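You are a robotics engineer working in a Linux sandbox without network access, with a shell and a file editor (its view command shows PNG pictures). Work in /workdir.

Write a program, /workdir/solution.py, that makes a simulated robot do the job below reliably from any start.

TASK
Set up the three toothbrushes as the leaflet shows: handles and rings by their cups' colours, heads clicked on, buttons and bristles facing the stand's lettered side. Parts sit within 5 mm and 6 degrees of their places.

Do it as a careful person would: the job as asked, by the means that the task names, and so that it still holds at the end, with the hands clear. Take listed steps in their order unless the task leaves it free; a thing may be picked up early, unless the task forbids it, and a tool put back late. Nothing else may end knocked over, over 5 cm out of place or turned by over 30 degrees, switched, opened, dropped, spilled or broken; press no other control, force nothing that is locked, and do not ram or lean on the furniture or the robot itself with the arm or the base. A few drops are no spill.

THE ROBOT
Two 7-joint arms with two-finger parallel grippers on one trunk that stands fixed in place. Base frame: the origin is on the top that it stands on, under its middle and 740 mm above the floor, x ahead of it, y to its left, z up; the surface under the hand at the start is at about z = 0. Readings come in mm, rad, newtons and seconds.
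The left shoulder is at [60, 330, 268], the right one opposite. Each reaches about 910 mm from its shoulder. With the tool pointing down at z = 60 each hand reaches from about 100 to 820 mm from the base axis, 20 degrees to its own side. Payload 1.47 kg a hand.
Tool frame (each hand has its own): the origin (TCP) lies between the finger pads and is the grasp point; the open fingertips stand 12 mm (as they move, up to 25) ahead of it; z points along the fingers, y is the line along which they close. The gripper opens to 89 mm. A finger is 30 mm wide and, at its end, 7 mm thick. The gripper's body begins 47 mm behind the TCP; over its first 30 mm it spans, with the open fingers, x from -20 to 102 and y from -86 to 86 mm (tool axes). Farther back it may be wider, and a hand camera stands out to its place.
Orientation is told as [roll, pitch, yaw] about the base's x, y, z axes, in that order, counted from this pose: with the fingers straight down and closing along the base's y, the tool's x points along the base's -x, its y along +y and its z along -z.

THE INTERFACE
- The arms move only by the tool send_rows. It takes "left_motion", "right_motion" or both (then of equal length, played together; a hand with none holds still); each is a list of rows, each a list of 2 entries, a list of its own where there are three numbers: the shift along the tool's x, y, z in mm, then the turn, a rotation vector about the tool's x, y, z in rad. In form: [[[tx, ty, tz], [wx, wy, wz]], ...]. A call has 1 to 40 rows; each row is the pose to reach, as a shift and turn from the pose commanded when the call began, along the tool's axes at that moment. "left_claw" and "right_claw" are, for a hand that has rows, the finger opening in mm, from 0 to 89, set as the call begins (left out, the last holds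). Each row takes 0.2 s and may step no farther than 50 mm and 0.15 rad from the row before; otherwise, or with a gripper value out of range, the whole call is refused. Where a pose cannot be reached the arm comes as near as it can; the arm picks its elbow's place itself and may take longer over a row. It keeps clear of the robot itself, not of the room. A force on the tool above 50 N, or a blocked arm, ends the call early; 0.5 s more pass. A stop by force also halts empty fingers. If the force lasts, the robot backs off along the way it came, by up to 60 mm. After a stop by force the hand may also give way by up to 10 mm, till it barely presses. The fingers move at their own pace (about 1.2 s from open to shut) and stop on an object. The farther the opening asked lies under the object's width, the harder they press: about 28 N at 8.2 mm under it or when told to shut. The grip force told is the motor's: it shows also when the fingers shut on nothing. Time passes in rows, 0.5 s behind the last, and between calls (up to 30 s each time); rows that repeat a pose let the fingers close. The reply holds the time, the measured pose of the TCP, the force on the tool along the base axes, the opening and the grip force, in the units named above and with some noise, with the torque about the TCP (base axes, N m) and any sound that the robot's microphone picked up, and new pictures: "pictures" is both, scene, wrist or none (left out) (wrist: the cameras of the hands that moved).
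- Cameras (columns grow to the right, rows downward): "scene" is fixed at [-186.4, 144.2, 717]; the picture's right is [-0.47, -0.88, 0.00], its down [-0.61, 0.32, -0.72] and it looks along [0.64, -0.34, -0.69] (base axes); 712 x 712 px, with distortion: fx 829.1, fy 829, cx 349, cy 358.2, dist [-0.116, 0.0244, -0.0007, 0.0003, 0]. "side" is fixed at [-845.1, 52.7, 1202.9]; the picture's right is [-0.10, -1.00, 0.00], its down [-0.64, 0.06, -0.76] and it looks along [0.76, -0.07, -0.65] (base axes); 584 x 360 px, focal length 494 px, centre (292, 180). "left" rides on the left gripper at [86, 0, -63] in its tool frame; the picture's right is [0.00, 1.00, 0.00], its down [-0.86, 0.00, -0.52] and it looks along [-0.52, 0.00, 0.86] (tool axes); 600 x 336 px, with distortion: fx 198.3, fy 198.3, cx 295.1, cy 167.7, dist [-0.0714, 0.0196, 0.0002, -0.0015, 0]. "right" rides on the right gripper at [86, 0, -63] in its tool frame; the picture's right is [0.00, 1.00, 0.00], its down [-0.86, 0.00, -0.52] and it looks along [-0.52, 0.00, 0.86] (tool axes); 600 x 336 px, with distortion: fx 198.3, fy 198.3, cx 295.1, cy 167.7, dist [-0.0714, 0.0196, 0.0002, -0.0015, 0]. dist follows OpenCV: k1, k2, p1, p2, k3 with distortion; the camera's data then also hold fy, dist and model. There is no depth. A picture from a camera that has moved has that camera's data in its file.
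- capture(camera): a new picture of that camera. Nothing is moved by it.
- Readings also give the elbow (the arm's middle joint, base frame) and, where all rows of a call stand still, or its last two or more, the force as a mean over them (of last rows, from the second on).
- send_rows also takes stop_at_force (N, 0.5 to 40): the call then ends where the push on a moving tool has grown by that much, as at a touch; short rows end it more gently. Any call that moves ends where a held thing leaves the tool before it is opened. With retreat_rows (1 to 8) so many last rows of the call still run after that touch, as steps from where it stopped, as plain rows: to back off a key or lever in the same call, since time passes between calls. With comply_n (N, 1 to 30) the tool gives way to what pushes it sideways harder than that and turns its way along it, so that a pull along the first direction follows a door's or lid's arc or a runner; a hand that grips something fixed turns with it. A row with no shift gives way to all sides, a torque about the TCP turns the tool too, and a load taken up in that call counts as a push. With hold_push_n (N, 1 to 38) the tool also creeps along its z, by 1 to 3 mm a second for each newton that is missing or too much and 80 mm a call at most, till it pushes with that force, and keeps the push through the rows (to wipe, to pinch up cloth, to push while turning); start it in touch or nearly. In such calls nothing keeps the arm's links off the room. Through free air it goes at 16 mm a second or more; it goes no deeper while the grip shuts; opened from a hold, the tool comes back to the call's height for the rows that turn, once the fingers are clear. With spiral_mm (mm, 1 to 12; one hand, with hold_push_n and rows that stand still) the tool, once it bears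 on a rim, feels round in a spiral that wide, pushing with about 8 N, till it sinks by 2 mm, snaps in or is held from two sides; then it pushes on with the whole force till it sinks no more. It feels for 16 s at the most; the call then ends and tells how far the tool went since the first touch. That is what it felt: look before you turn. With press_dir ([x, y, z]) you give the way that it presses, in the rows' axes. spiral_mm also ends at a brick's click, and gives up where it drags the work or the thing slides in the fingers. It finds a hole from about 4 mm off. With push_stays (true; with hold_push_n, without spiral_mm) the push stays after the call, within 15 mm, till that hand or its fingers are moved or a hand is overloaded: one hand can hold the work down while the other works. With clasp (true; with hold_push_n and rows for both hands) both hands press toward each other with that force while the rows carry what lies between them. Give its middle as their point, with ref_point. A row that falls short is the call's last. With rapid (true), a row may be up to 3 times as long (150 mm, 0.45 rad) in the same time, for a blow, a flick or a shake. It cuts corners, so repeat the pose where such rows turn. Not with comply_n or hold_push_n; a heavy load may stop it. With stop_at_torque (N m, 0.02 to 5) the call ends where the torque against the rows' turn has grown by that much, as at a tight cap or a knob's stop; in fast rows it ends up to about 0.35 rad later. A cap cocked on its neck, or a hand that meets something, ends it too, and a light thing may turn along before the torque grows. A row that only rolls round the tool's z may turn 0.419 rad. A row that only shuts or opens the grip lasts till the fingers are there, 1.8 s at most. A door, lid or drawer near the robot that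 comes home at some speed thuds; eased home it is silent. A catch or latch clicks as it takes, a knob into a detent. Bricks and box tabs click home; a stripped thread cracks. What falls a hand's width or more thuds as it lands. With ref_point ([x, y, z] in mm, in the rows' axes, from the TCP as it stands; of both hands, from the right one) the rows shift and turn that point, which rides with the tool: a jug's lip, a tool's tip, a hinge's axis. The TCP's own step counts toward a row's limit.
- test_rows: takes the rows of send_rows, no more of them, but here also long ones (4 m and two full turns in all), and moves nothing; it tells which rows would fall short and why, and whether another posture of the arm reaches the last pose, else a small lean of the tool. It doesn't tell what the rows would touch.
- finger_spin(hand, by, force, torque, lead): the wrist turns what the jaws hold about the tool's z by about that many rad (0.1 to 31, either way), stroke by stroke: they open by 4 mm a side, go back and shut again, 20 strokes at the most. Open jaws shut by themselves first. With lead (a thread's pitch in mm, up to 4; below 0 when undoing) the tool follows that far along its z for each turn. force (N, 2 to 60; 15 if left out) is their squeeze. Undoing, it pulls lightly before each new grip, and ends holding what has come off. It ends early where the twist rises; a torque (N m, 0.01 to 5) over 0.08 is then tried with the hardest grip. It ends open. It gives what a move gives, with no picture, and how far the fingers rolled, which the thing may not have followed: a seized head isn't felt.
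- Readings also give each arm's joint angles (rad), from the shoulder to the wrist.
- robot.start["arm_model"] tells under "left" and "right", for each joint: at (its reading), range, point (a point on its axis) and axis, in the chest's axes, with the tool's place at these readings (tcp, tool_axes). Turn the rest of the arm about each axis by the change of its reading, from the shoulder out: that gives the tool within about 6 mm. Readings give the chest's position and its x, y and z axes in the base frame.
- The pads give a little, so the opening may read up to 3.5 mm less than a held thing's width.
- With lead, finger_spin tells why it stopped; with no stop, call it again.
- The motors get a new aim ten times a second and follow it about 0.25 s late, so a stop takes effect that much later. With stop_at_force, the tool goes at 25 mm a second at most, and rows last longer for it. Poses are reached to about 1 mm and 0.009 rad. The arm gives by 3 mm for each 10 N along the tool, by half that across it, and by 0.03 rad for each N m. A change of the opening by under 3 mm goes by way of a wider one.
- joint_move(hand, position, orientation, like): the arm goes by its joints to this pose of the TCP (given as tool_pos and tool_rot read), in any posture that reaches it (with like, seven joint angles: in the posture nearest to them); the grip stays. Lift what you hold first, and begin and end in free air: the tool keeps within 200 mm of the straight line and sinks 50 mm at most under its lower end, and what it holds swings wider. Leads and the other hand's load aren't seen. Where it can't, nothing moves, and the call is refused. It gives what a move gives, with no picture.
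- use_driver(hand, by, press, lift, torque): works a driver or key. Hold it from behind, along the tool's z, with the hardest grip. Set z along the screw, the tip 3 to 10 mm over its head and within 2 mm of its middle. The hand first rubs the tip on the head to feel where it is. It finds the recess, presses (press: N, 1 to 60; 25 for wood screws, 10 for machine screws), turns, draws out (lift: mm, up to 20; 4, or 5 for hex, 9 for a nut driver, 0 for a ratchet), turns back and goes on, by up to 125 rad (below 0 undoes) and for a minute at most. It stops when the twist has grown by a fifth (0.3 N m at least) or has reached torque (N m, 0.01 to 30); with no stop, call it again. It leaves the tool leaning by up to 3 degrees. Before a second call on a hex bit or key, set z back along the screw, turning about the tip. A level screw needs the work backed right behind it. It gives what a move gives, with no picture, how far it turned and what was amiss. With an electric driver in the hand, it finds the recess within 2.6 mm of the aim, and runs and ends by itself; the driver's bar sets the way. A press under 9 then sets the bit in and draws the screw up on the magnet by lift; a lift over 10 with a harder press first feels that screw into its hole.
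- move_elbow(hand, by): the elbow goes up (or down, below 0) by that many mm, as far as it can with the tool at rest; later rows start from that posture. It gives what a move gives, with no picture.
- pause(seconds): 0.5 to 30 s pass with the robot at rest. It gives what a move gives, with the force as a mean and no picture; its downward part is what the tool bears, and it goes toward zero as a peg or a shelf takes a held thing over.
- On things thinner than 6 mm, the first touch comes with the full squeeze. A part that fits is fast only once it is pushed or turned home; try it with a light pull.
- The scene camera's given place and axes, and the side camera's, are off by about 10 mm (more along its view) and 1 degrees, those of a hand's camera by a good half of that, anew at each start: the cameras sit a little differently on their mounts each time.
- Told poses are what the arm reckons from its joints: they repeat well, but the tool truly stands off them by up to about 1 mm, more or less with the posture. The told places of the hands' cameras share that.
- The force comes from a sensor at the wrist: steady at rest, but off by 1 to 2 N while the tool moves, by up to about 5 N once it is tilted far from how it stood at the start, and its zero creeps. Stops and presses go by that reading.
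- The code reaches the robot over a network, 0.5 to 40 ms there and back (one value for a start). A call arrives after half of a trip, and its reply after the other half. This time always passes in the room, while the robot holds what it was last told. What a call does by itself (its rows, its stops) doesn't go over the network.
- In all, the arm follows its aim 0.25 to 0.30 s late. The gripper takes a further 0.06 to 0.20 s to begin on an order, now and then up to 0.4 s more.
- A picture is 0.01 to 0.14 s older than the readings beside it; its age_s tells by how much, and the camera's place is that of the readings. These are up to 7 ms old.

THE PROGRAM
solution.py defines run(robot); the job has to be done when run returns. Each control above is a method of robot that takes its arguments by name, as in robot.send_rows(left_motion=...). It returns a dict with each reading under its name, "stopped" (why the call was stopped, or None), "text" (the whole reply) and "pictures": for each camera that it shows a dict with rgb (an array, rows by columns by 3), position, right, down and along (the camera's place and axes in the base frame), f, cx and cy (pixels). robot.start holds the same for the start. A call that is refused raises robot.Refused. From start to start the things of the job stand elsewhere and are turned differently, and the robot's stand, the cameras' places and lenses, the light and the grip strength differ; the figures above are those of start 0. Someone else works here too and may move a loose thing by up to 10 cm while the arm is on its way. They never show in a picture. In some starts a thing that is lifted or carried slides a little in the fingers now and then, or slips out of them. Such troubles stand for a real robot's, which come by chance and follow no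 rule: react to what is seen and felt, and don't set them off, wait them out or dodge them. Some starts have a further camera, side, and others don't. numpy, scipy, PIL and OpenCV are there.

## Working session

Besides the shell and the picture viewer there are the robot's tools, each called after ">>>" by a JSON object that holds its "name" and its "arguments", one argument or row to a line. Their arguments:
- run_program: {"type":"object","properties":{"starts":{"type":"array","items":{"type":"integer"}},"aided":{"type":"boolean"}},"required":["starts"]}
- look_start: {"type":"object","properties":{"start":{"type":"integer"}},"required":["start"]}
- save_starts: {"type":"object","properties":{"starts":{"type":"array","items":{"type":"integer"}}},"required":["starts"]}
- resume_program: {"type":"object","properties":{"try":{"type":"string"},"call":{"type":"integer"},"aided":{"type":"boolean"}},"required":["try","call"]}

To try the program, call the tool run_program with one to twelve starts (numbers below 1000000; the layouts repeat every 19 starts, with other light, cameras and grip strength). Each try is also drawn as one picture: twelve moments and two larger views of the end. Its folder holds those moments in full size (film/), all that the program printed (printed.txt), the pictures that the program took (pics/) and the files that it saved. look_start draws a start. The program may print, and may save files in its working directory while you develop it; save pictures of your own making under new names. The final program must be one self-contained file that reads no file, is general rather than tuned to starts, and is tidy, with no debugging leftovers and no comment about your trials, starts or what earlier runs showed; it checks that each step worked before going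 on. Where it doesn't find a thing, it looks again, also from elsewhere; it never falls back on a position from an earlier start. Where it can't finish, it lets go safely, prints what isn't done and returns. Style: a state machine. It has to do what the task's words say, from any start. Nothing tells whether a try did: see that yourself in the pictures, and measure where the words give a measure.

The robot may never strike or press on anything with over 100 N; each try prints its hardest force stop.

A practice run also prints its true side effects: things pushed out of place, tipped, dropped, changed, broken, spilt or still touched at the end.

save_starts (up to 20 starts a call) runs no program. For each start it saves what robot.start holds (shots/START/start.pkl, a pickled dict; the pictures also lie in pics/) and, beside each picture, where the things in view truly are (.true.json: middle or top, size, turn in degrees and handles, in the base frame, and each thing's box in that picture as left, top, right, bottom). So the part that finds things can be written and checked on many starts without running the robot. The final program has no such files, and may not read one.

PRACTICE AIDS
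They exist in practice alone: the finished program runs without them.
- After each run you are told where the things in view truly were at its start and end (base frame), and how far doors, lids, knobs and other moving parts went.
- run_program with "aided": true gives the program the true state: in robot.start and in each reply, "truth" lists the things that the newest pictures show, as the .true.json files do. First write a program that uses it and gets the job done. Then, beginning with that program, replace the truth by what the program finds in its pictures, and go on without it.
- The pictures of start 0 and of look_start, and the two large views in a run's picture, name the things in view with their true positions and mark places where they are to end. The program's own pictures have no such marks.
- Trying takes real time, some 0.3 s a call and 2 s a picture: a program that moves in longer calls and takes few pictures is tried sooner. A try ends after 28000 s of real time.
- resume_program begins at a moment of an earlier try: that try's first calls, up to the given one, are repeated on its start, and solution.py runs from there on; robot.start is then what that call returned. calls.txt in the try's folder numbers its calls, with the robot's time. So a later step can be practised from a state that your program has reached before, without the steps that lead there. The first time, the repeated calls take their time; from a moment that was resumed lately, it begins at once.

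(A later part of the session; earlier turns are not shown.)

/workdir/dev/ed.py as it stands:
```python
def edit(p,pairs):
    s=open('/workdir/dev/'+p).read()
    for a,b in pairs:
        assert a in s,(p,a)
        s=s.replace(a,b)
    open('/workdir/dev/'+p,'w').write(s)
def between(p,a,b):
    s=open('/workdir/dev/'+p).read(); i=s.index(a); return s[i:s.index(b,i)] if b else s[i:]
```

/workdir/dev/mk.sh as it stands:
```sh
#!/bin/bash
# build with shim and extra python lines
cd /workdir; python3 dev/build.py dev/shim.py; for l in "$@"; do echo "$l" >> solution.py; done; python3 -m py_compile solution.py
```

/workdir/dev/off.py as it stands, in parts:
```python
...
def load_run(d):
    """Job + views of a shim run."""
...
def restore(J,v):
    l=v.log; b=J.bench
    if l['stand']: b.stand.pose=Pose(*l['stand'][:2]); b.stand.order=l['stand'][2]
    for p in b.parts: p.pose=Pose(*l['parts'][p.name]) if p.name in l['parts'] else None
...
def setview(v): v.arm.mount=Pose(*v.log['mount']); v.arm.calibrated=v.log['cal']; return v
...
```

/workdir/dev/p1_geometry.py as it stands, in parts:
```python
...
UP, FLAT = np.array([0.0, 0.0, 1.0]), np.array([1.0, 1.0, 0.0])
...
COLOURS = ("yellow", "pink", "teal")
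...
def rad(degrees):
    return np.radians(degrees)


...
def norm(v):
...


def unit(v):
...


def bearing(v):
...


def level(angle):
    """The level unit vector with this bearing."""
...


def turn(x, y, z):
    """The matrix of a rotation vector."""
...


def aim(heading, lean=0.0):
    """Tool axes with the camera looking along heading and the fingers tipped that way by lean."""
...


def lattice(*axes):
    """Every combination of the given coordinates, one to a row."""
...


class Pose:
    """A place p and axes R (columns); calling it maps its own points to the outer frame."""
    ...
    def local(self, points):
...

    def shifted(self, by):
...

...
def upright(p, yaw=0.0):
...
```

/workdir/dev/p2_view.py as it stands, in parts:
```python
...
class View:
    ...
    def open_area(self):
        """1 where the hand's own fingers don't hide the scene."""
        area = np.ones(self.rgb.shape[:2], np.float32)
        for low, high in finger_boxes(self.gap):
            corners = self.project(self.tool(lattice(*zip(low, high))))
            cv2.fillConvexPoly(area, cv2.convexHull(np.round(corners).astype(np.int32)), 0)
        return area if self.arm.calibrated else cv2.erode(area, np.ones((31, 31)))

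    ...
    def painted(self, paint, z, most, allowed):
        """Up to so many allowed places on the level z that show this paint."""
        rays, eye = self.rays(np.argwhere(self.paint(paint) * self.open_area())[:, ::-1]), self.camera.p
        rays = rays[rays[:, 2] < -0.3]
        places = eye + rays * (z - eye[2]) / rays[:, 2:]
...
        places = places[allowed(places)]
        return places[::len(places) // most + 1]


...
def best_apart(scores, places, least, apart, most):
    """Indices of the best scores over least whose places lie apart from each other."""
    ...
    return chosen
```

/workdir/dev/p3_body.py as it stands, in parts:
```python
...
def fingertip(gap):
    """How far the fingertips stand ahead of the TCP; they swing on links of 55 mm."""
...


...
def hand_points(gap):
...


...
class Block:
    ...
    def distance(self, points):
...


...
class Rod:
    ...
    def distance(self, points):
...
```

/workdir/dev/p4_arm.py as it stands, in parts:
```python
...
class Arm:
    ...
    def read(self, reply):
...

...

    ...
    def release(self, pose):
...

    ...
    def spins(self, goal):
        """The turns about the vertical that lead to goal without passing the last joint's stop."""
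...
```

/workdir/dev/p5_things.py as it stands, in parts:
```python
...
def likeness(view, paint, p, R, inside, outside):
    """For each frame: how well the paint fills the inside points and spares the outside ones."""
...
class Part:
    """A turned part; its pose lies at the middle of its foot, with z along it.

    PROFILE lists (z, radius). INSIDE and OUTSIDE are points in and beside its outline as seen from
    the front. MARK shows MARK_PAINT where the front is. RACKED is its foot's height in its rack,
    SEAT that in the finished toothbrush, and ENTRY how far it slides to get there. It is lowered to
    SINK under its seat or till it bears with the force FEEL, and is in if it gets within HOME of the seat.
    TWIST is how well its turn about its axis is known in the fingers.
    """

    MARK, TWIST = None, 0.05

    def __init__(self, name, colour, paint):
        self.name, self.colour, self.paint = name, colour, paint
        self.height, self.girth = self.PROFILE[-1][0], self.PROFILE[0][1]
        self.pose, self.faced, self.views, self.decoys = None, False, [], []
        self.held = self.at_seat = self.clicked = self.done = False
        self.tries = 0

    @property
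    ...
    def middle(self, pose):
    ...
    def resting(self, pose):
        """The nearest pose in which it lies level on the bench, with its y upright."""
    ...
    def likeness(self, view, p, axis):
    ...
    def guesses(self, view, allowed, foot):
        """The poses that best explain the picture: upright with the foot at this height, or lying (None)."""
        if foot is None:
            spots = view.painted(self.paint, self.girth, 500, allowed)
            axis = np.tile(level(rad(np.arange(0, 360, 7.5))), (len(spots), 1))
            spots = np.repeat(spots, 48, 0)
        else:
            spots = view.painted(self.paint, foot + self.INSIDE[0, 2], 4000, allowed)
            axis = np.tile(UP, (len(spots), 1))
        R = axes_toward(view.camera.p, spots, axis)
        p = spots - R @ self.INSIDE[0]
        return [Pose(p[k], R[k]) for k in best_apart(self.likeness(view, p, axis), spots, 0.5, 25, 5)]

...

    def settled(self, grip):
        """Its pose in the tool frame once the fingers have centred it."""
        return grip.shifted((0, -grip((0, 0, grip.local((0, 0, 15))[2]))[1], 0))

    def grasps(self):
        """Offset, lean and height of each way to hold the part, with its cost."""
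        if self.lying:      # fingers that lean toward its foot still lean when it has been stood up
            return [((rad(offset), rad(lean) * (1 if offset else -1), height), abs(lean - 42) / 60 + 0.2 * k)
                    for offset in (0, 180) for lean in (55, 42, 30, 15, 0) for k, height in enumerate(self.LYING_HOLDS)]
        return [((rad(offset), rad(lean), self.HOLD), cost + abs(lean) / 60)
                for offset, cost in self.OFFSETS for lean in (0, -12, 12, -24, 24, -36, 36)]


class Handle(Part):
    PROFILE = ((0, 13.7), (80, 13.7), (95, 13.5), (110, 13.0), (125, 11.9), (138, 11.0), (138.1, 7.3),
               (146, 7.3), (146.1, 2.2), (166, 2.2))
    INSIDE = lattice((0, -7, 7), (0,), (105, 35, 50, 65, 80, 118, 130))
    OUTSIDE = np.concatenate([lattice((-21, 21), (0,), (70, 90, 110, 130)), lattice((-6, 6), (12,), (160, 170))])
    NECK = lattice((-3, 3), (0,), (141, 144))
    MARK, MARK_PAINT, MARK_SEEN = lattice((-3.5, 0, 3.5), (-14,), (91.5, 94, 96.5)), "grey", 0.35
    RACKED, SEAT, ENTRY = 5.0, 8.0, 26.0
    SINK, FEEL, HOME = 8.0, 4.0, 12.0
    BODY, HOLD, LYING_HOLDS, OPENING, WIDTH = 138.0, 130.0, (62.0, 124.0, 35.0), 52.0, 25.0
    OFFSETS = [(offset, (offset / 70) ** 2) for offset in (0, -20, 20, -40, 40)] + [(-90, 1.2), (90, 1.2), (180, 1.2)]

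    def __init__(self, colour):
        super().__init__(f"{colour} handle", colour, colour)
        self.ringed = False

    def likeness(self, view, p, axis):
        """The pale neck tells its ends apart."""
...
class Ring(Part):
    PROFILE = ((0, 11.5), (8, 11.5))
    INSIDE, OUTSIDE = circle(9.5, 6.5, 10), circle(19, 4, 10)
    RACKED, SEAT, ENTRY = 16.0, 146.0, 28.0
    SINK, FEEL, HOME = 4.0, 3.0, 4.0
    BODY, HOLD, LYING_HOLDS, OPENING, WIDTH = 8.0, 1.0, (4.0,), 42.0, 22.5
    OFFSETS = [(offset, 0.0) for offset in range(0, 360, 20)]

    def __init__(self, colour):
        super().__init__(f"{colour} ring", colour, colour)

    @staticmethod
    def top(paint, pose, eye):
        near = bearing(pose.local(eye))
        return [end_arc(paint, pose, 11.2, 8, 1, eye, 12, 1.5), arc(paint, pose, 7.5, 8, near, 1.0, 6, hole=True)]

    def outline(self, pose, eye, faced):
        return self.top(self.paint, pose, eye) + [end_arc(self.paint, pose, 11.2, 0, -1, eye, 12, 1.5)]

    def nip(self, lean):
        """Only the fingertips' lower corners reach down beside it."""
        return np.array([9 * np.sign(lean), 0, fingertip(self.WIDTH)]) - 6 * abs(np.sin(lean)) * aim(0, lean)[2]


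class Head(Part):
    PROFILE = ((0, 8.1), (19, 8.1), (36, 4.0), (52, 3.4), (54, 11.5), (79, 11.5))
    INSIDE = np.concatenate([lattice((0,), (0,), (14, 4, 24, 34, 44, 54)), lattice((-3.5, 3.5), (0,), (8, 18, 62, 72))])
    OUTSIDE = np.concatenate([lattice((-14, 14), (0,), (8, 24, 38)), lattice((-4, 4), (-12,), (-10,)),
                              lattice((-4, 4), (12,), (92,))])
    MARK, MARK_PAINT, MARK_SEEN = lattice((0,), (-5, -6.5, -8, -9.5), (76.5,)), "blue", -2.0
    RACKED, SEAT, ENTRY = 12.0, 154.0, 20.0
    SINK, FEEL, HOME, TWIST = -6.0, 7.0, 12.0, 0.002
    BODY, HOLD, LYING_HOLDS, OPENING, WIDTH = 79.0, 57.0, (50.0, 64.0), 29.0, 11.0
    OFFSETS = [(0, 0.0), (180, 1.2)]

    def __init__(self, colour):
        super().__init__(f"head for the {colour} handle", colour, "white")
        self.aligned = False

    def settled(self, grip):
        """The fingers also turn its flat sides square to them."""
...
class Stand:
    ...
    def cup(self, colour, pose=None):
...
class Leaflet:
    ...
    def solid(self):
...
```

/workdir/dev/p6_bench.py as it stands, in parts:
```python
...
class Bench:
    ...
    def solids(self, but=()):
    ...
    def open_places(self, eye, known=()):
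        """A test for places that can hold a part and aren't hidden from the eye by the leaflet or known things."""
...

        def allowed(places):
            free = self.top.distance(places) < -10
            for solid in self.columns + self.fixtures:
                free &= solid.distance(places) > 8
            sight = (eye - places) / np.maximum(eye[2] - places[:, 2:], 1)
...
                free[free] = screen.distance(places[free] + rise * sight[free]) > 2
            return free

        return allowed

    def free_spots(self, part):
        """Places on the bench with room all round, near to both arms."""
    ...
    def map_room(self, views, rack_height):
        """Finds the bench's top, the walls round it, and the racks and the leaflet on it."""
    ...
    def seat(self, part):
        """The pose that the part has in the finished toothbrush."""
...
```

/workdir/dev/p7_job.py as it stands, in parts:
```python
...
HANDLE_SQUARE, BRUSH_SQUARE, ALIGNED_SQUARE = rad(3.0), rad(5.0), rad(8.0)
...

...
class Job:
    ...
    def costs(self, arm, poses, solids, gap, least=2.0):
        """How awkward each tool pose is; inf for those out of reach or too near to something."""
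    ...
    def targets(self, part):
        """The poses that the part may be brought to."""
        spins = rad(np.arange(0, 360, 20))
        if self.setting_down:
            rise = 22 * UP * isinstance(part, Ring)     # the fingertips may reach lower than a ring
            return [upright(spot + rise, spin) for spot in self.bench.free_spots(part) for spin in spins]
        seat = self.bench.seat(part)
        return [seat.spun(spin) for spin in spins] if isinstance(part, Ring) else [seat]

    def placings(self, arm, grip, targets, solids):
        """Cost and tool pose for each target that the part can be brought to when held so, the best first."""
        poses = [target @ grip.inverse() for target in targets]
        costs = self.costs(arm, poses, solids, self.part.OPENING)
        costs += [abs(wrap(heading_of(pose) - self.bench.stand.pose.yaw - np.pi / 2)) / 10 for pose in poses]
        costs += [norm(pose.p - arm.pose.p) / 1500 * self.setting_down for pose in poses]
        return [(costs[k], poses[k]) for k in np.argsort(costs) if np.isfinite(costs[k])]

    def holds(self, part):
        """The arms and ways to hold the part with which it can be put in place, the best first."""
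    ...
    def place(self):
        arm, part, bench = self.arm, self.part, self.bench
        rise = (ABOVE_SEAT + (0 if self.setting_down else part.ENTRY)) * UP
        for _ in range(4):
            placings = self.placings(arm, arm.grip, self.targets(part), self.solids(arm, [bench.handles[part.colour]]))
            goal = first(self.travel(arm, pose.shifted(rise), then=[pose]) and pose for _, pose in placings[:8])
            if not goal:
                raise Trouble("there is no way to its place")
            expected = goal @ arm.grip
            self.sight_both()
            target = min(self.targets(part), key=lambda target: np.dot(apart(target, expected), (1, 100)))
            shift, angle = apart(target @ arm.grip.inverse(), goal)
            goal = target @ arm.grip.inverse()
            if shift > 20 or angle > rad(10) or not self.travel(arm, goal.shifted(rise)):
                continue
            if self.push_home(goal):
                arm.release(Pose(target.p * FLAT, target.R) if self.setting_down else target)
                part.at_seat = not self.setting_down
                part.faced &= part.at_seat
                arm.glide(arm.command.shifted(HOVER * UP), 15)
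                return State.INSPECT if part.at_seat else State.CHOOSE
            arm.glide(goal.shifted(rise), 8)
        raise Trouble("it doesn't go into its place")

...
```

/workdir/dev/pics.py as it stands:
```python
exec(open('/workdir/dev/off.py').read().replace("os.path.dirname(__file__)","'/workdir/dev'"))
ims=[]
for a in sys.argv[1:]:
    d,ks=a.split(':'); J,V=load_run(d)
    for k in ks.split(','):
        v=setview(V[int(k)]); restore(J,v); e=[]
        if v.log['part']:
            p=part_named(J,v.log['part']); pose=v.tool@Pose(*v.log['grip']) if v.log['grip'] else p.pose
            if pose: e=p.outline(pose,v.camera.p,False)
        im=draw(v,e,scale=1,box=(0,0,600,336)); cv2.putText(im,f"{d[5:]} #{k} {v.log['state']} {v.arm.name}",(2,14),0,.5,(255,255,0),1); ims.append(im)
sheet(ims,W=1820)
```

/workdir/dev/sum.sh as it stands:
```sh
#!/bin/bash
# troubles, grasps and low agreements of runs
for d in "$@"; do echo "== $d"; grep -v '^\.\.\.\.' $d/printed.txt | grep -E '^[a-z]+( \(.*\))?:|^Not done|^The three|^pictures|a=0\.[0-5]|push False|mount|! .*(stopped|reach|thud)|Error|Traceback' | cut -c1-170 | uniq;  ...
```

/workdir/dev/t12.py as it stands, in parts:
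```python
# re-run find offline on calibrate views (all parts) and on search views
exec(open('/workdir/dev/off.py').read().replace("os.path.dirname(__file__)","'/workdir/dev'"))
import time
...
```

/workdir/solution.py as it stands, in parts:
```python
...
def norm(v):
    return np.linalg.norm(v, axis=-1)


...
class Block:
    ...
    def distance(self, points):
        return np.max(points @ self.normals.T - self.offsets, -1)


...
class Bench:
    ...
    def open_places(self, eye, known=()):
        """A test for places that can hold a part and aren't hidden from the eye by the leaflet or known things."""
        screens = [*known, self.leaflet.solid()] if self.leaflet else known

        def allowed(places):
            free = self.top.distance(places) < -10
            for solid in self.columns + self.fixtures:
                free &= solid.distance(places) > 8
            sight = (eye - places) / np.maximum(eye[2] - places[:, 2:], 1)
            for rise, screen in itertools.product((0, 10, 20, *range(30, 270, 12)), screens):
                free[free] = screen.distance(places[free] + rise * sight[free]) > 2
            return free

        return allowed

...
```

```bash
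cd /workdir; cat > /tmp/e.py <<'E'
exec(open('/workdir/dev/ed.py').read())
edit('p6_bench.py',[("screens = [*known, self.leaflet.solid()] if self.leaflet else known","screens = [self.leaflet.solid(), *known] if self.leaflet else known"),
("for rise, screen in itertools.product((0, 10, 20, *range(30, 270, 12)), screens):","for screen, rise in itertools.product(screens, (0, 10, 20, *range(30, 270, 12))):")])
edit('p2_view.py',[('''        places = places[allowed(places)]
        return places[::len(places) // most + 1]''','''        places = places[::len(places) // 20000 + 1]
        places = places[allowed(places)]
        return places[::len(places) // most + 1]''')])
edit('p3_body.py',[("return np.max(points @ self.normals.T - self.offsets, -1)","return np.maximum.reduce([points @ normal - offset for normal, offset in zip(self.normals, self.offsets)])")])
edit('p1_geometry.py',[("    return np.linalg.norm(v, axis=-1)",'    return np.sqrt(np.einsum("...i,...i", v, v))')])
E
python3 /tmp/e.py; python3 dev/t12.py runs/019_start3 runs/019_start2
cat > dev/t13.py <<'E'
# coverage of grasps for lying parts
exec(open('/workdir/dev/off.py').read().replace("os.path.dirname(__file__)","'/workdir/dev'"))
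rng=np.random.default_rng(1)
for d in sys.argv[2:]:
    J,V=load_run(d); b=J.bench; S=[v for v in V if v.log['state'] in ('survey','calibrate')]
    for a in J.arms: setview([v for v in V if v.arm is a][-1]); a.calibrated=True
    b.map_room(S,24); J.setting_down=True
    for kind in ('handle','head'):
        n=ok=0; bad=[]; used=[]
        while n<int(sys.argv[1]):
            restore(J,V[len(S)]); k=rng.integers(3); c=COLOURS[k]
            if any(p.pose is None for p in b.parts): 
                for p in b.parts:
                    if p.pose is None: p.pose=upright((900,900,0))
            for j,cc in enumerate(COLOURS):
                if kind=='head' or j<k: b.handles[cc].pose=b.seat(b.handles[cc])
                if kind=='head': b.rings[cc].pose=b.seat(b.rings[cc])
                if kind=='head' and j<k: b.heads[cc].pose=b.seat(b.heads[cc])
            p=(b.handles if kind=='handle' else b.heads)[c]; J.part=p
            a=p.pose.p; z=b.stand.cup(c).p; s=rng.uniform(0,1.1); m=(a+min(s,1)*(z-a)+rng.normal(0,65,3))*FLAT
            ax=level(rng.uniform(-np.pi,np.pi)); p.pose=p.resting(Pose(m-ax*p.height/2,np.column_stack([np.cross(UP,ax),UP,ax])))
            pts=p.pose(lattice((0,),(0,),np.linspace(0,p.height,12)))*FLAT+5*UP
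            if min(s.distance(pts).min() for s in b.solids([p])[1:]+b.columns)<p.girth*.8 or b.top.distance(pts).max()>0: continue
            n+=1; h=J.holds(p)
            if h: ok+=1; used.append((int(np.degrees(h[0][1][0])),int(round(abs(np.degrees(h[0][1][1])))),int(h[0][1][2])))
            else: bad.append((m[:2].round().astype(int).tolist(),int(np.degrees(bearing(ax)))))
        import collections
        print(d[5:],kind,ok,'/',n,bad,dict(collections.Counter(used)))
E
timeout 550 python3 dev/t13.py 15 runs/021_start{6,8} runs/019_start{3,5}
```

```text
019_start3 3(T0.95) 4(T0.96 T1.00) 3(T0.83 f0.23 T0.78) 3(T0.89) 2(T0.86) 2(T0.93) 1(T0.78 T0.84 T0.99) 3(T0.84 T0.99 T1.00) 1(T0.84 T1.00 T0.81) 17s
019_start2 4(T0.99 T0.99 T0.99) 3(T0.94 T0.98 T0.94) 3(T0.59 f0.74 f0.74) 1(T0.99) 3(T0.84) 2(T0.97) 2(T1.00 T0.93 f0.94) 2(T0.93 f0.94 T0.80) 11(f0.94 T0.80 f0.57) 24s
021_start6 handle 13 / 15 [([201, 233], 99), ([24, 210], 35)] {(180, 15, 62): 2, (0, 42, 62): 5, (0, 0, 124): 2, (180, 30, 62): 3, (180, 30, 35): 1}
021_start6 head 11 / 15 [([408, -155], 89), ([440, -64], -116), ([423, -148], 83), ([248, -62], -49)] {(180, 15, 50): 3, (0, 42, 50): 4, (180, 30, 50): 2, (0, 42, 64): 1, (180, 0, 50): 1}
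021_start8 handle 13 / 15 [([334, 441], -89), ([258, 371], 138)] {(0, 42, 62): 4, (180, 30, 35): 1, (180, 30, 62): 3, (0, 55, 124): 1, (180, 30, 124): 2, (180, 15, 62): 1, (0, 15, 124): 1}
021_start8 head 15 / 15 [] {(0, 42, 50): 7, (180, 15, 50): 3, (180, 30, 64): 2, (180, 0, 50): 1, (180, 30, 50): 2}
019_start3 handle 13 / 15 [([431, -241], 165), ([482, -79], 82)] {(180, 30, 62): 9, (0, 42, 124): 1, (0, 42, 62): 2, (180, 30, 124): 1}
019_start3 head 10 / 15 [([409, -376], 85), ([479, -158], -124), ([378, -250], 71), ([527, -236], -81), ([354, -148], 84)] {(180, 15, 50): 4, (0, 42, 50): 5, (180, 30, 50): 1}
019_start5 handle 12 / 15 [([18, 93], -47), ([59, -6], -76), ([-22, 114], -28)] {(180, 30, 62): 4, (0, 42, 62): 3, (180, 30, 124): 1, (180, 15, 62): 1, (180, 15, 124): 1, (180, 30, 35): 1, (180, 0, 62): 1}
019_start5 head 10 / 15 [([483, -142], -33), ([225, -266], 157), ([449, -127], -37), ([396, -172], 83), ([294, -276], 141)] {(0, 42, 50): 5, (180, 30, 50): 1, (180, 15, 64): 1, (180, 15, 50): 1, (180, 0, 50): 1, (0, 42, 64): 1}
```

```bash
cd /workdir; cat > dev/t14.py <<'E'
# upper bound on pick coverage for lying parts
exec(open('/workdir/dev/off.py').read().replace("os.path.dirname(__file__)","'/workdir/dev'"))
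import collections
rng=np.random.default_rng(1)
def g(p,off,lean,h,skew=0,tip=0):
    point=p.pose((0,0,h)); R=aim(bearing(p.pose.axis)+rad(off+skew),rad(lean)); R=turn(*(p.pose.axis*rad(tip)))@R
    t=Pose(point-R@(15*np.sign(lean),0,fingertip(p.WIDTH)-min(12,p.girth-1.5)),R)
    low=t(hand_points(p.OPENING))[:,2].min()
    return t.shifted(UP*(max(1.0-low,0) if tip else 1.5-low))
tot=collections.Counter()
for d in sys.argv[2:]:
    J,V=load_run(d); b=J.bench; S=[v for v in V if v.log['state'] in ('survey','calibrate')]
    for a in J.arms: setview([v for v in V if v.arm is a][-1]); a.calibrated=True
    b.map_room(S,24); J.setting_down=True
    for kind in ('handle','head'):
        n=0
        while n<int(sys.argv[1]):
            restore(J,V[len(S)]); k=rng.integers(3); c=COLOURS[k]
            for p in b.parts:
                if p.pose is None: p.pose=upright((900,900,0))
            for j,cc in enumerate(COLOURS):
                if kind=='head' or j<k: b.handles[cc].pose=b.seat(b.handles[cc])
                if kind=='head': b.rings[cc].pose=b.seat(b.rings[cc])
                if kind=='head' and j<k: b.heads[cc].pose=b.seat(b.heads[cc])
            p=(b.handles if kind=='handle' else b.heads)[c]; J.part=p
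            a=p.pose.p; z=b.stand.cup(c).p; s=rng.uniform(0,1.1); m=(a+min(s,1)*(z-a)+rng.normal(0,65,3))*FLAT
            ax=level(rng.uniform(-np.pi,np.pi)); p.pose=p.resting(Pose(m-ax*p.height/2,np.column_stack([np.cross(UP,ax),UP,ax])))
            pts=p.pose(lattice((0,),(0,),np.linspace(0,p.height,12)))*FLAT+5*UP
            if min(s.distance(pts).min() for s in b.solids([p])[1:]+b.columns)<p.girth*.8 or b.top.distance(pts).max()>0: continue
            n+=1; H=(62,124,35,12) if kind=='handle' else (50,66,12)
            sets={'base':[(o,l*(1 if o else -1),h) for o in (0,180) for l in (55,42,30,15,0) for h in H[:-1]],
              'neg':[(o,l,h) for o in (0,180) for l in (-55,-42,-30,-15,0,15,30,42,55) for h in H],
              'skew':[(o,l,h,s) for o in (0,180) for l in (-55,-42,-25,0,25,42,55) for h in H for s in (-25,25)],
              'tip':[(o,l,h,0,s) for o in (0,180) for l in (-55,-42,-25,0,25,42,55) for h in H for s in (-22,22)]}
            res='none'
            for name,W in sets.items():
                P=[g(p,*w) for w in W]
                if any(np.isfinite(J.costs(arm,P,J.solids(arm,[p],parked=True),p.OPENING)).any() for arm in J.arms): res=name; break
            tot[kind,res]+=1
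            if res=='none':
                near=sorted((round(s.distance(p.middle(p.pose)[None])[0]),type(s).__name__,k) for k,s in enumerate(b.solids([p])[1:]+b.columns))[:3]
                print(d[5:],kind,m[:2].round(),round(np.degrees(bearing(ax))),near)
print(sorted(tot.items()))
E
timeout 570 python3 dev/t14.py 25 runs/021_start{6,8} runs/019_start{3,5}
```

```text
019_start5 head [ 421. -144.] -139 [(16, 'Block', 9), (40, 'Block', 10), (62, 'Block', 13)]
[(('handle', 'base'), 88), (('handle', 'neg'), 9), (('handle', 'skew'), 2), (('handle', 'tip'), 1), (('head', 'base'), 82), (('head', 'neg'), 11), (('head', 'none'), 1), (('head', 'skew'), 6)]
```

```bash
cd /workdir; cat > /tmp/e.py <<'E'
exec(open('/workdir/dev/ed.py').read())
edit('p5_things.py',[
("    MARK, TWIST = None, 0.05\n","    MARK, TWIST, LET_GO = None, 0.05, 0.0\n"),
("    TWIST is how well its turn about its axis is known in the fingers.\n","    TWIST is how well its turn about its axis is known in the fingers, and LET_GO how far over the bench\n    it may be when the fingertips get there.\n"),
("    SINK, FEEL, HOME = 4.0, 3.0, 4.0\n","    SINK, FEEL, HOME, LET_GO = 4.0, 3.0, 4.0, 22.0\n"),
("        return [Pose(p[k], R[k]) for k in best_apart(self.likeness(view, p, axis), spots, 0.5, 25, 5)]",
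 "        poses = [Pose(p[k], R[k]) for k in best_apart(self.likeness(view, p, axis), spots, 0.4, 25, 5)]\n        return [self.resting(pose) for pose in poses] if foot is None else poses"),
(between('p5_things.py',"    def settled(self, grip):\n        \"\"\"Its pose","        return [((rad(offset), rad(lean), self.HOLD)"),'''    def settled(self, grip):
        """Its pose in the tool frame once the fingers have centred it and laid it along their faces."""
        height, between = grip.local((0, 0, 15))[2], np.array([1.0, 0.0, 1.0])
        R = turn(*np.cross(grip.axis, unit(grip.axis * between))) @ grip.R
        return Pose(grip((0, 0, height)) * between - height * R[:, 2], R)

    def grasps(self):
        """Offset, lean and height of each way to hold the part, with its cost."""
        if self.lying:      # fingers that lean toward its foot still point down when it has been stood up
            ways = itertools.product((0, 180), (0, -20, 20), (55, 42, 30, 15, 0, -15, -30, -50), self.LYING_HOLDS)
            return [((rad(side + skew), rad(lean if side else -lean), height),
                     abs(lean - 42) / 60 + abs(skew) / 25 + 0.3 * self.LYING_HOLDS.index(height))
                    for side, skew, lean, height in ways]
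'''),
("(62.0, 124.0, 35.0)","(62.0, 124.0, 35.0, 12.0)"),("(50.0, 64.0)","(50.0, 66.0, 12.0)"),
])
edit('p7_job.py',[
("            rise = 22 * UP * isinstance(part, Ring)     # the fingertips may reach lower than a ring\n            return [upright(spot + rise, spin) for spot in self.bench.free_spots(part) for spin in spins]",
'''            spots = self.bench.free_spots(part)
            standing = [upright(spot + part.LET_GO * UP, spin) for spot in spots for spin in spins]
            lying = [part.resting(Pose(spot - part.height / 2 * level(spin), aim(spin, np.pi / 2)))
                     for spot in spots[:2] for spin in spins[::2]]
            return standing + lying'''),
('"""The poses that the part may be brought to."""','"""The poses that the part may be brought to; what can\'t be stood up is first laid where there is room."""'),
("        costs += [norm(pose.p - arm.pose.p) / 1500 * self.setting_down for pose in poses]\n","        costs += [norm(target.p - arm.pose.p) / 1500 * self.setting_down + 2 * target.tilt for target in targets]\n"),
("arm.release(Pose(target.p * FLAT, target.R) if self.setting_down else target)","arm.release(target.shifted(-part.LET_GO * UP) if self.setting_down and target.tilt < 1 else target)"),
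("MOST_TRIES, MOST_TROUBLES = 12, 30","MOST_TRIES, MOST_TROUBLES = 18, 30"),
])
E
python3 /tmp/e.py; timeout 550 python3 dev/t13.py 12 runs/021_start6 runs/019_start3 | cut -c1-330;  dev/mk.sh "DROPS.update({'yellow handle':1,'pink ring':1,'head for the yellow handle':1})"
```

```text
021_start6 handle 12 / 12 [] {(180, 15, 62): 2, (180, 30, 62): 4, (0, 42, 62): 3, (0, 0, 124): 2, (0, 30, 35): 1}
021_start6 head 11 / 12 [([408, -155], 89)] {(180, 15, 50): 3, (-20, 42, 50): 1, (0, 42, 50): 3, (180, 30, 50): 1, (160, 30, 50): 1, (0, 55, 50): 1, (180, 0, 50): 1}
019_start3 handle 12 / 12 [] {(0, 55, 62): 1, (-20, 30, 35): 1, (180, 30, 62): 3, (0, 42, 62): 2, (20, 42, 62): 1, (0, 15, 124): 1, (180, 30, 124): 1, (200, 15, 124): 1, (200, 30, 12): 1}
019_start3 head 12 / 12 [] {(0, 42, 50): 5, (180, 30, 66): 1, (180, 15, 50): 3, (200, 15, 50): 1, (180, 30, 50): 1, (180, 15, 12): 1}
1804 lines
```

>>> {"name": "run_program", "arguments": {
  "starts": [6,7,8],
  "aided": true
}}

```text
start 6: the program ran to its end; ended at 498 s after 347 calls; force stops 0; side effects: none; picture: runs/022_start6/film.png
truly, at the start (base frame, mm): charging stand middle [331.0, -74.0, 17.0], turned -74.0 degrees; pink toothbrush handle middle [163.0, 113.0, 88.0], turned -15.0 degrees; pink ring middle [234.0, -151.0, 4.0], turned -110.0 degrees; yellow toothbrush handle middle [212.0, 64.0, 88.0], turned -70.0 degrees; yellow ring middle [120.0, -207.0, 4.0], turned 0.0 degrees; teal toothbrush handle middle [113.0, 163.0, 88.0], turned -35.0 degrees; teal ring middle [243.0, -211.0, 4.0], turned 102.0 degrees; brush head middle [486.0, -213.0, 52.0], turned -65.0 degrees; brush head middle [529.0, -256.0, 52.0], turned -30.0 degrees; brush head middle [572.0, -299.0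, 52.0], turned -10.0 degrees; leaflet middle [540.0, 43.0, 133.0], turned -43.0 degrees
truly, at the end (base frame, mm): charging stand middle [331.0, -74.0, 17.0], turned -74.0 degrees; pink toothbrush handle middle [315.0, 1.0, 91.0], turned -74.0 degrees; pink ring middle [306.0, -51.0, 12.0], turned 11.0 degrees; yellow toothbrush handle middle [337.0, -72.0, 91.0], turned -74.0 degrees; yellow ring middle [337.0, -72.0, 150.0], turned 72.0 degrees; teal toothbrush handle middle [358.0, -145.0, 91.0], turned -70.0 degrees; teal ring middle [243.0, -211.0, 4.0], turned 102.0 degrees; brush head middle [486.0, -213.0, 52.0], turned -65.0 degrees; brush head middle [529.0, -256.0, 52.0], turned -30.0 degrees; brush head middle [572.0, -299.0, 52.0], turned -10.0 degrees
] recover pink ring
[469s/705] locate pink ring
[469s/705] pick pink ring
pick (pink ring): no hand can get at it
[469s/705] recover pink ring
[474s/709] locate pink ring
[474s/709] pick pink ring
pick (pink ring): no hand can get at it
[474s/709] recover pink ring
[479s/712] locate pink ring
[479s/712] pick pink ring
pick (pink ring): no hand can get at it
[479s/712] recover pink ring
[484s/716] locate pink ring
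[484s/716] pick pink ring
pick (pink ring): no hand can get at it
[484s/717] recover pink ring
[489s/720] locate pink ring
[489s/720] pick pink ring
pick (pink ring): no hand can get at it
[489s/721] recover pink ring
[493s/725] locate pink ring
[493s/725] pick pink ring
pick (pink ring): no hand can get at it
[493s/725] finish pink ring
Not done: pink ring, teal ring, head for the yellow handle, head for the pink handle, head for the teal handle.
................................................................................................................................................................................................................................................................................................................................................................................................................................................................................................................................................................................................................................................................................................................................................................................................................................................................................................................................................................................................................................................................................................................................................................................................................................................................................................................................................................................................................................................................................................................................................................................................................................................................
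pictures 42 troubles 9 done 4

start 7: the program ran to its end; ended at 794 s after 533 calls; force stops 0; side effects: none; picture: runs/022_start7/film.png
truly, at the start (base frame, mm): charging stand middle [408.0, -119.0, 17.0], turned 104.0 degrees; pink toothbrush handle middle [269.0, 78.0, 88.0], turned -15.0 degrees; pink ring middle [527.0, -245.0, 4.0], turned 104.0 degrees; yellow toothbrush handle middle [318.0, 28.0, 88.0], turned -70.0 degrees; yellow ring middle [260.0, -155.0, 4.0], turned 125.0 degrees; teal toothbrush handle middle [219.0, 127.0, 88.0], turned -35.0 degrees; teal ring middle [342.0, -274.0, 4.0], turned -29.0 degrees; brush head middle [593.0, -248.0, 52.0], turned -65.0 degrees; brush head middle [636.0, -291.0, 52.0], turned -30.0 degrees; brush head middle [679.0, -334.0, 52.0], turned -10.0 degrees; leaflet middle [574.0, 33.0, 133.0], turned -43.0 degrees
truly, at the end (base frame, mm): charging stand middle [408.0, -119.0, 17.0], turned 104.0 degrees; pink toothbrush handle middle [420.0, -195.0, 91.0], turned 104.0 degrees; pink ring middle [420.0, -195.0, 150.0], turned 66.0 degrees; yellow toothbrush handle middle [401.0, -120.0, 91.0], turned 100.0 degrees; yellow ring middle [401.0, -120.0, 150.0], turned -110.0 degrees; teal toothbrush handle middle [384.0, -46.0, 91.0], turned 103.0 degrees; teal ring middle [383.0, -46.0, 150.0], turned 3.0 degrees; brush head middle [422.0, -194.0, 194.0], turned 105.0 degrees; brush head middle [386.0, -46.0, 194.0], turned 104.0 degrees; brush head middle [403.0, -120.0, 194.0], turned 103.0 degrees
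ew [-0.2, 0.2] True
[782s/1145] inspect head for the pink handle
    #67 pink handle IN_CUP+ a=0.73 d=[-0.1 -0.   0. ] err [ 1.3 -0.2  0.1] yaw -1.1 tilt 0.1/0
    #67 head for the pin ON_SHAFT a=0.89 d=[-0.2  0.2  1.1] err [ 0.2 -0.5  0.7] yaw -1.3 tilt 0.1/0
    #67 head for the pin ON_SHAFT+ a=0.92 d=[0.1 0.  0.3] err [ 0.3 -0.4  1. ] yaw -1.3 tilt 0.2/0
    seated True right askew [-0.8, -0.0] True
[786s/1149] inspect head for the yellow handle
    #68 yellow handle IN_CUP+ a=0.76 d=[-0.  0.  0.] err [ 1.4 -0.3 -0. ] yaw 1.8 tilt 0.6/0
    #68 head for the yel ON_SHAFT a=0.83 d=[-0.3 -0.3  1. ] err [0.1 0.3 0.5] yaw 0.8 tilt 0.1/0
    #68 head for the yel ON_SHAFT+ a=0.94 d=[ 0.  -0.   0.2] err [0.2 0.4 0.7] yaw -0.8 tilt 0.3/0
    seated True right askew [-2.0, -1.6] True
[788s/1154] finish head for the yellow handle
The three toothbrushes are set up.
...........................................................................................................................................................................................................................................................................................................................................................................................................................................................................................................................................................................................................................................................................................................................................................................................................................................................................................................................................................................................................................................................................................................................................................................................................................................................................................................................................................................................................................................................................................................................................................................................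.....................................................................
pictures 69 troubles 4 done 9

start 8: the program crashed; ended at 138 s after 100 calls; force stops 0; side effects: none; picture: runs/022_start8/film.png
truly, at the start (base frame, mm): charging stand middle [345.0, 186.0, 17.0], turned -179.0 degrees; pink toothbrush handle middle [395.0, 415.0, 88.0], turned -60.0 degrees; pink ring middle [207.0, 81.0, 4.0], turned 34.0 degrees; yellow toothbrush handle middle [395.0, 345.0, 88.0], turned -115.0 degrees; yellow ring middle [235.0, 339.0, 4.0], turned 31.0 degrees; teal toothbrush handle middle [395.0, 485.0, 88.0], turned -80.0 degrees; teal ring middle [151.0, 182.0, 4.0], turned 45.0 degrees; brush head middle [393.0, -44.0, 52.0], turned -110.0 degrees; brush head middle [393.0, -105.0, 52.0], turned -75.0 degrees; brush head middle [394.0, -166.0, 52.0], turned -55.0 degrees; leaflet middle [590.0, -25.0, 133.0], turned -90.0 degrees
truly, at the end (base frame, mm): charging stand middle [345.0, 186.0, 17.0], turned -179.0 degrees; pink toothbrush handle middle [395.0, 415.0, 88.0], turned -60.0 degrees; pink ring middle [207.0, 81.0, 4.0], turned 34.0 degrees; yellow toothbrush handle middle [388.0, 226.0, 20.0], turned 170.0 degrees; yellow ring middle [235.0, 339.0, 4.0], turned 31.0 degrees; teal toothbrush handle middle [395.0, 485.0, 88.0], turned -80.0 degrees; teal ring middle [151.0, 182.0, 4.0], turned 45.0 degrees; brush head middle [393.0, -44.0, 52.0], turned -110.0 degrees; brush head middle [393.0, -105.0, 52.0], turned -75.0 degrees; brush head middle [394.0, -166.0, 52.0], turned -55.0 degrees; leaflet middle [590.0, -25.0, 133.0], turned -90.0 degrees
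lt 0.2/86
    seated False left askew [] True
................................................................................................................................................................................................................................................................................................................................................................................................................................................................................................................................................................................................................................................................................................................................................................................................................................................................................................................................................................................................................................................................................................................................................................................................................................................................................................................................................................................................................................................................................................................................................................................................................................................................
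pictures 17 troubles 1 done 0
Traceback (most recent call last):
  File "solution.py", line 1785, in run
    try: J.run()
         ~~~~~^^
  File "solution.py", line 1311, in run
    state = getattr(self, state.name.lower())()
  File "solution.py", line 1750, in g
    r=f(self)
  File "solution.py", line 1635, in inspect
    part.at_seat &= part.faced and abs(bench.askew(part)) < HANDLE_SQUARE
                                       ~~~~~~~~~~~^^^^^^
  File "solution.py", line 1223, in askew
    return wrap(part.pose.yaw - self.stand.pose.yaw)
                ^^^^^^^^^^^^^
AttributeError: 'NoneType' object has no attribute 'yaw'
```

```bash
cd /workdir; F='^\[|^    (grip|seated)|GRIPPED|IN_CUP'; grep -v '^\.\.\.\.' runs/022_start6/printed.txt | cut -c1-130 | sed -n '/FORCED DROP yellow handle/,$p' | grep -v -E '^\[' | head -24; echo ...;  grep -v '^\.\.\.\.' runs/022_start6/printed.txt | cut -c1-130 | grep -E 'teal handle|askew' | sed -n '1,14p'; echo; bash dev/sum.sh runs/022_start7;  grep -v '^\.\.\.\.' runs/022_start8/printed.txt | cut -c1-130 | tail -22 | head -8
```

```text
    FORCED DROP yellow handle [265.3   5.7 215.2]
place (yellow handle): dropped on purpose
    find [16, 17, 18] [180.2 -17.5  13.8] err [33.2  5.5  1.8] yaw 178.8 tilt 90.5/91
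    #19 yellow handle LYING x1 a=0.91 at [146.4 -23.2  14.2] err [-0.6 -0.2  2.2] yaw -1.8 tilt 91.7/91
    #20 yellow handle LYING x2 a=0.95 at [146.8 -23.1  14.2] err [-0.2 -0.1  2.2] yaw -1.3 tilt 90.8/91
    hover left [180.  15.] 62.0 roll 1.34 unreachable 0
    #21 yellow handle LYING x3 a=0.96 at [146.8 -22.8  14.1] err [-0.2  0.2  2.1] yaw -1.3 tilt 90.9/91
    #22 yellow handle GRIPPED a=0.90 d=[ 0.2 -1.3 -0.1] err [0.2 1.2 0.5] yaw 41.1 tilt 0.2/1
    grip [ 0.3 -0.2  1.3] [-0.5 -0.1 -0. ] err [0.2 1.2 0.5] yaw 41.1 tilt 0.2/1
    push True [ 0.2 -0.6  0.2] gap 27.2
    #23 yellow handle STANDING a=1.00 d=[ 0.1 -1.4  0.1] err [ 1.2 -1.   0.1] yaw 41.0 tilt 0.3/0
    #23 yellow handle STANDING+ a=0.95 d=[0.1 0.1 0.1] err [ 1.3 -0.9  0.1] yaw 0.7 tilt 0.3/0
    hover right [0. 0.] 130.0 roll 1.97 unreachable 0
    #24 yellow handle STANDING a=1.00 d=[-0.9  0.   0.1] err [ 0.9 -0.9  0.2] yaw 0.7 tilt 0.5/0
    #24 yellow handle STANDING+ a=1.00 d=[0.  0.2 0.1] err [ 0.9 -0.8  0.3] yaw 1.0 tilt 0.5/0
    #25 yellow handle GRIPPED+ a=0.84 d=[-0.4  0.4  0.1] err [ 0.2 -0.4  0.3] yaw 1.0 tilt 0.4/1
    grip [ 0.3  0.5 -0.1] [-0.   0.4 -0.3] err [ 0.2 -0.4  0.3] yaw 1.0 tilt 0.4/1
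    push True [0.5 0.5 0.4] gap 24.3
    #26 yellow handle IN_CUP a=0.96 d=[-0.1  0.   0.1] err [ 0.7 -0.4  0.1] yaw 0.7 tilt 0.3/0
    #26 yellow handle IN_CUP+ a=0.97 d=[-0.1 -0.   0. ] err [ 0.7 -0.4  0.1] yaw -0.1 tilt 0.3/0
    seated True right askew [-0.7, -0.7] True
    #27 pink handle STANDING a=0.92 d=[ 2.6 -2.4  0.1] err [0.1 0.3 0.1] yaw -30.1 tilt 0.5/0
    #27 pink handle STANDING+ a=0.93 d=[-0.7  0.   0.1] err [-0.1  0.3  0.2] yaw 2.0 tilt 0.8/0
    hover right [-20.  24.] 130.0 roll -2.62 unreachable 0
...
    seated True right askew [-0.7, -0.7] True
    seated True right askew [-0.5, -0.5] True
[296s/460] locate teal handle
    #31 teal handle STANDING a=1.00 d=[ 4.8 -5.2 -0. ] err [ 1.2 -0.1 -0. ] yaw -10.0 tilt 0.2/0
    #31 teal handle STANDING+ a=1.00 d=[ 0.2  0.4 -0. ] err [ 1.3  0.  -0. ] yaw 0.6 tilt 0.4/0
[301s/468] pick teal handle
    #32 teal handle STANDING a=1.00 d=[ 0.1 -0.6 -0. ] err [ 1.2 -0.2 -0. ] yaw 0.6 tilt 0.2/0
    #32 teal handle STANDING+ a=0.93 d=[ 0.2 -0.1 -0. ] err [ 1.3 -0.1 -0. ] yaw -2.6 tilt 0.2/0
[314s/488] place teal handle
    #33 teal handle GRIPPED+ a=0.79 d=[-1.  -0.2  0.1] err [ 0.4 -0.5  0.5] yaw -2.6 tilt 0.5/0
[336s/528] inspect teal handle
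    #34 teal handle IN_CUP a=0.88 d=[ 0.  -0.1 -0. ] err [ 1.2 -0.  -0. ] yaw -3.2 tilt 0.3/0
    #34 teal handle IN_CUP+ a=0.91 d=[ 0.  -0.1 -0. ] err [ 1.2 -0.  -0. ] yaw -2.3 tilt 0.3/0
    seated True right askew [0.9, 0.9] True

== runs/022_start7
    mount left [-2.1  2.4  0.5] [-0.2 -0.3 -0.2]
    mount right [-0.6  1.7 12.2] [-0.3  0.4  0.1]
place (yellow handle): dropped on purpose
      ! 367.8 heard: thud
place (pink ring): dropped on purpose
    #42 teal ring GRIPPED a=0.48 d=[ 0.1  0.5 -0.2] err [-0.2 -0.2 -0.1] tilt 0.2/0
      ! 498.1 heard: thud
place (head for the yellow handle): dropped on purpose
    #52 head for the yel GRIPPED a=0.17 d=[ 0.7 -3.   0. ] err [ 0.4 -4.9  1.5] yaw -88.1 tilt 1.3/2
      ! 590.1 stopped in row 10 (right hand): the arm was blocked (hand on something outside); the commanded pose is now the measured 
place (head for the yellow handle): stopped in row 10 (right hand): the arm was blocked (hand on something outside); the commanded pose is now the measured one
    #53 head for the yel GRIPPED a=0.06 d=[ 0.2 -0.6 -0. ] err [-0.4 -4.   1.5] yaw -88.0 tilt 0.1/1
    #56 yellow handle IN_CUP+ a=0.58 d=[-0.  0. -0.] err [ 0.7 -0.2 -0. ] yaw 3.1 tilt 0.3/0
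The three toothbrushes are set up.
pictures 69 troubles 4 done 9
    #16 yellow handle IN_CUP a=0.06 d=[ 0.1  0.  -0. ] err [-43.2 -45.7  71. ] yaw 10.7 tilt 0.2/86
    seated False left askew [] True
pictures 17 troubles 1 done 0
Traceback (most recent call last):
```

```bash
cd /workdir; python3 dev/pics.py runs/022_start6:39,40,41 runs/022_start8:16
```

```text
(no output)
```

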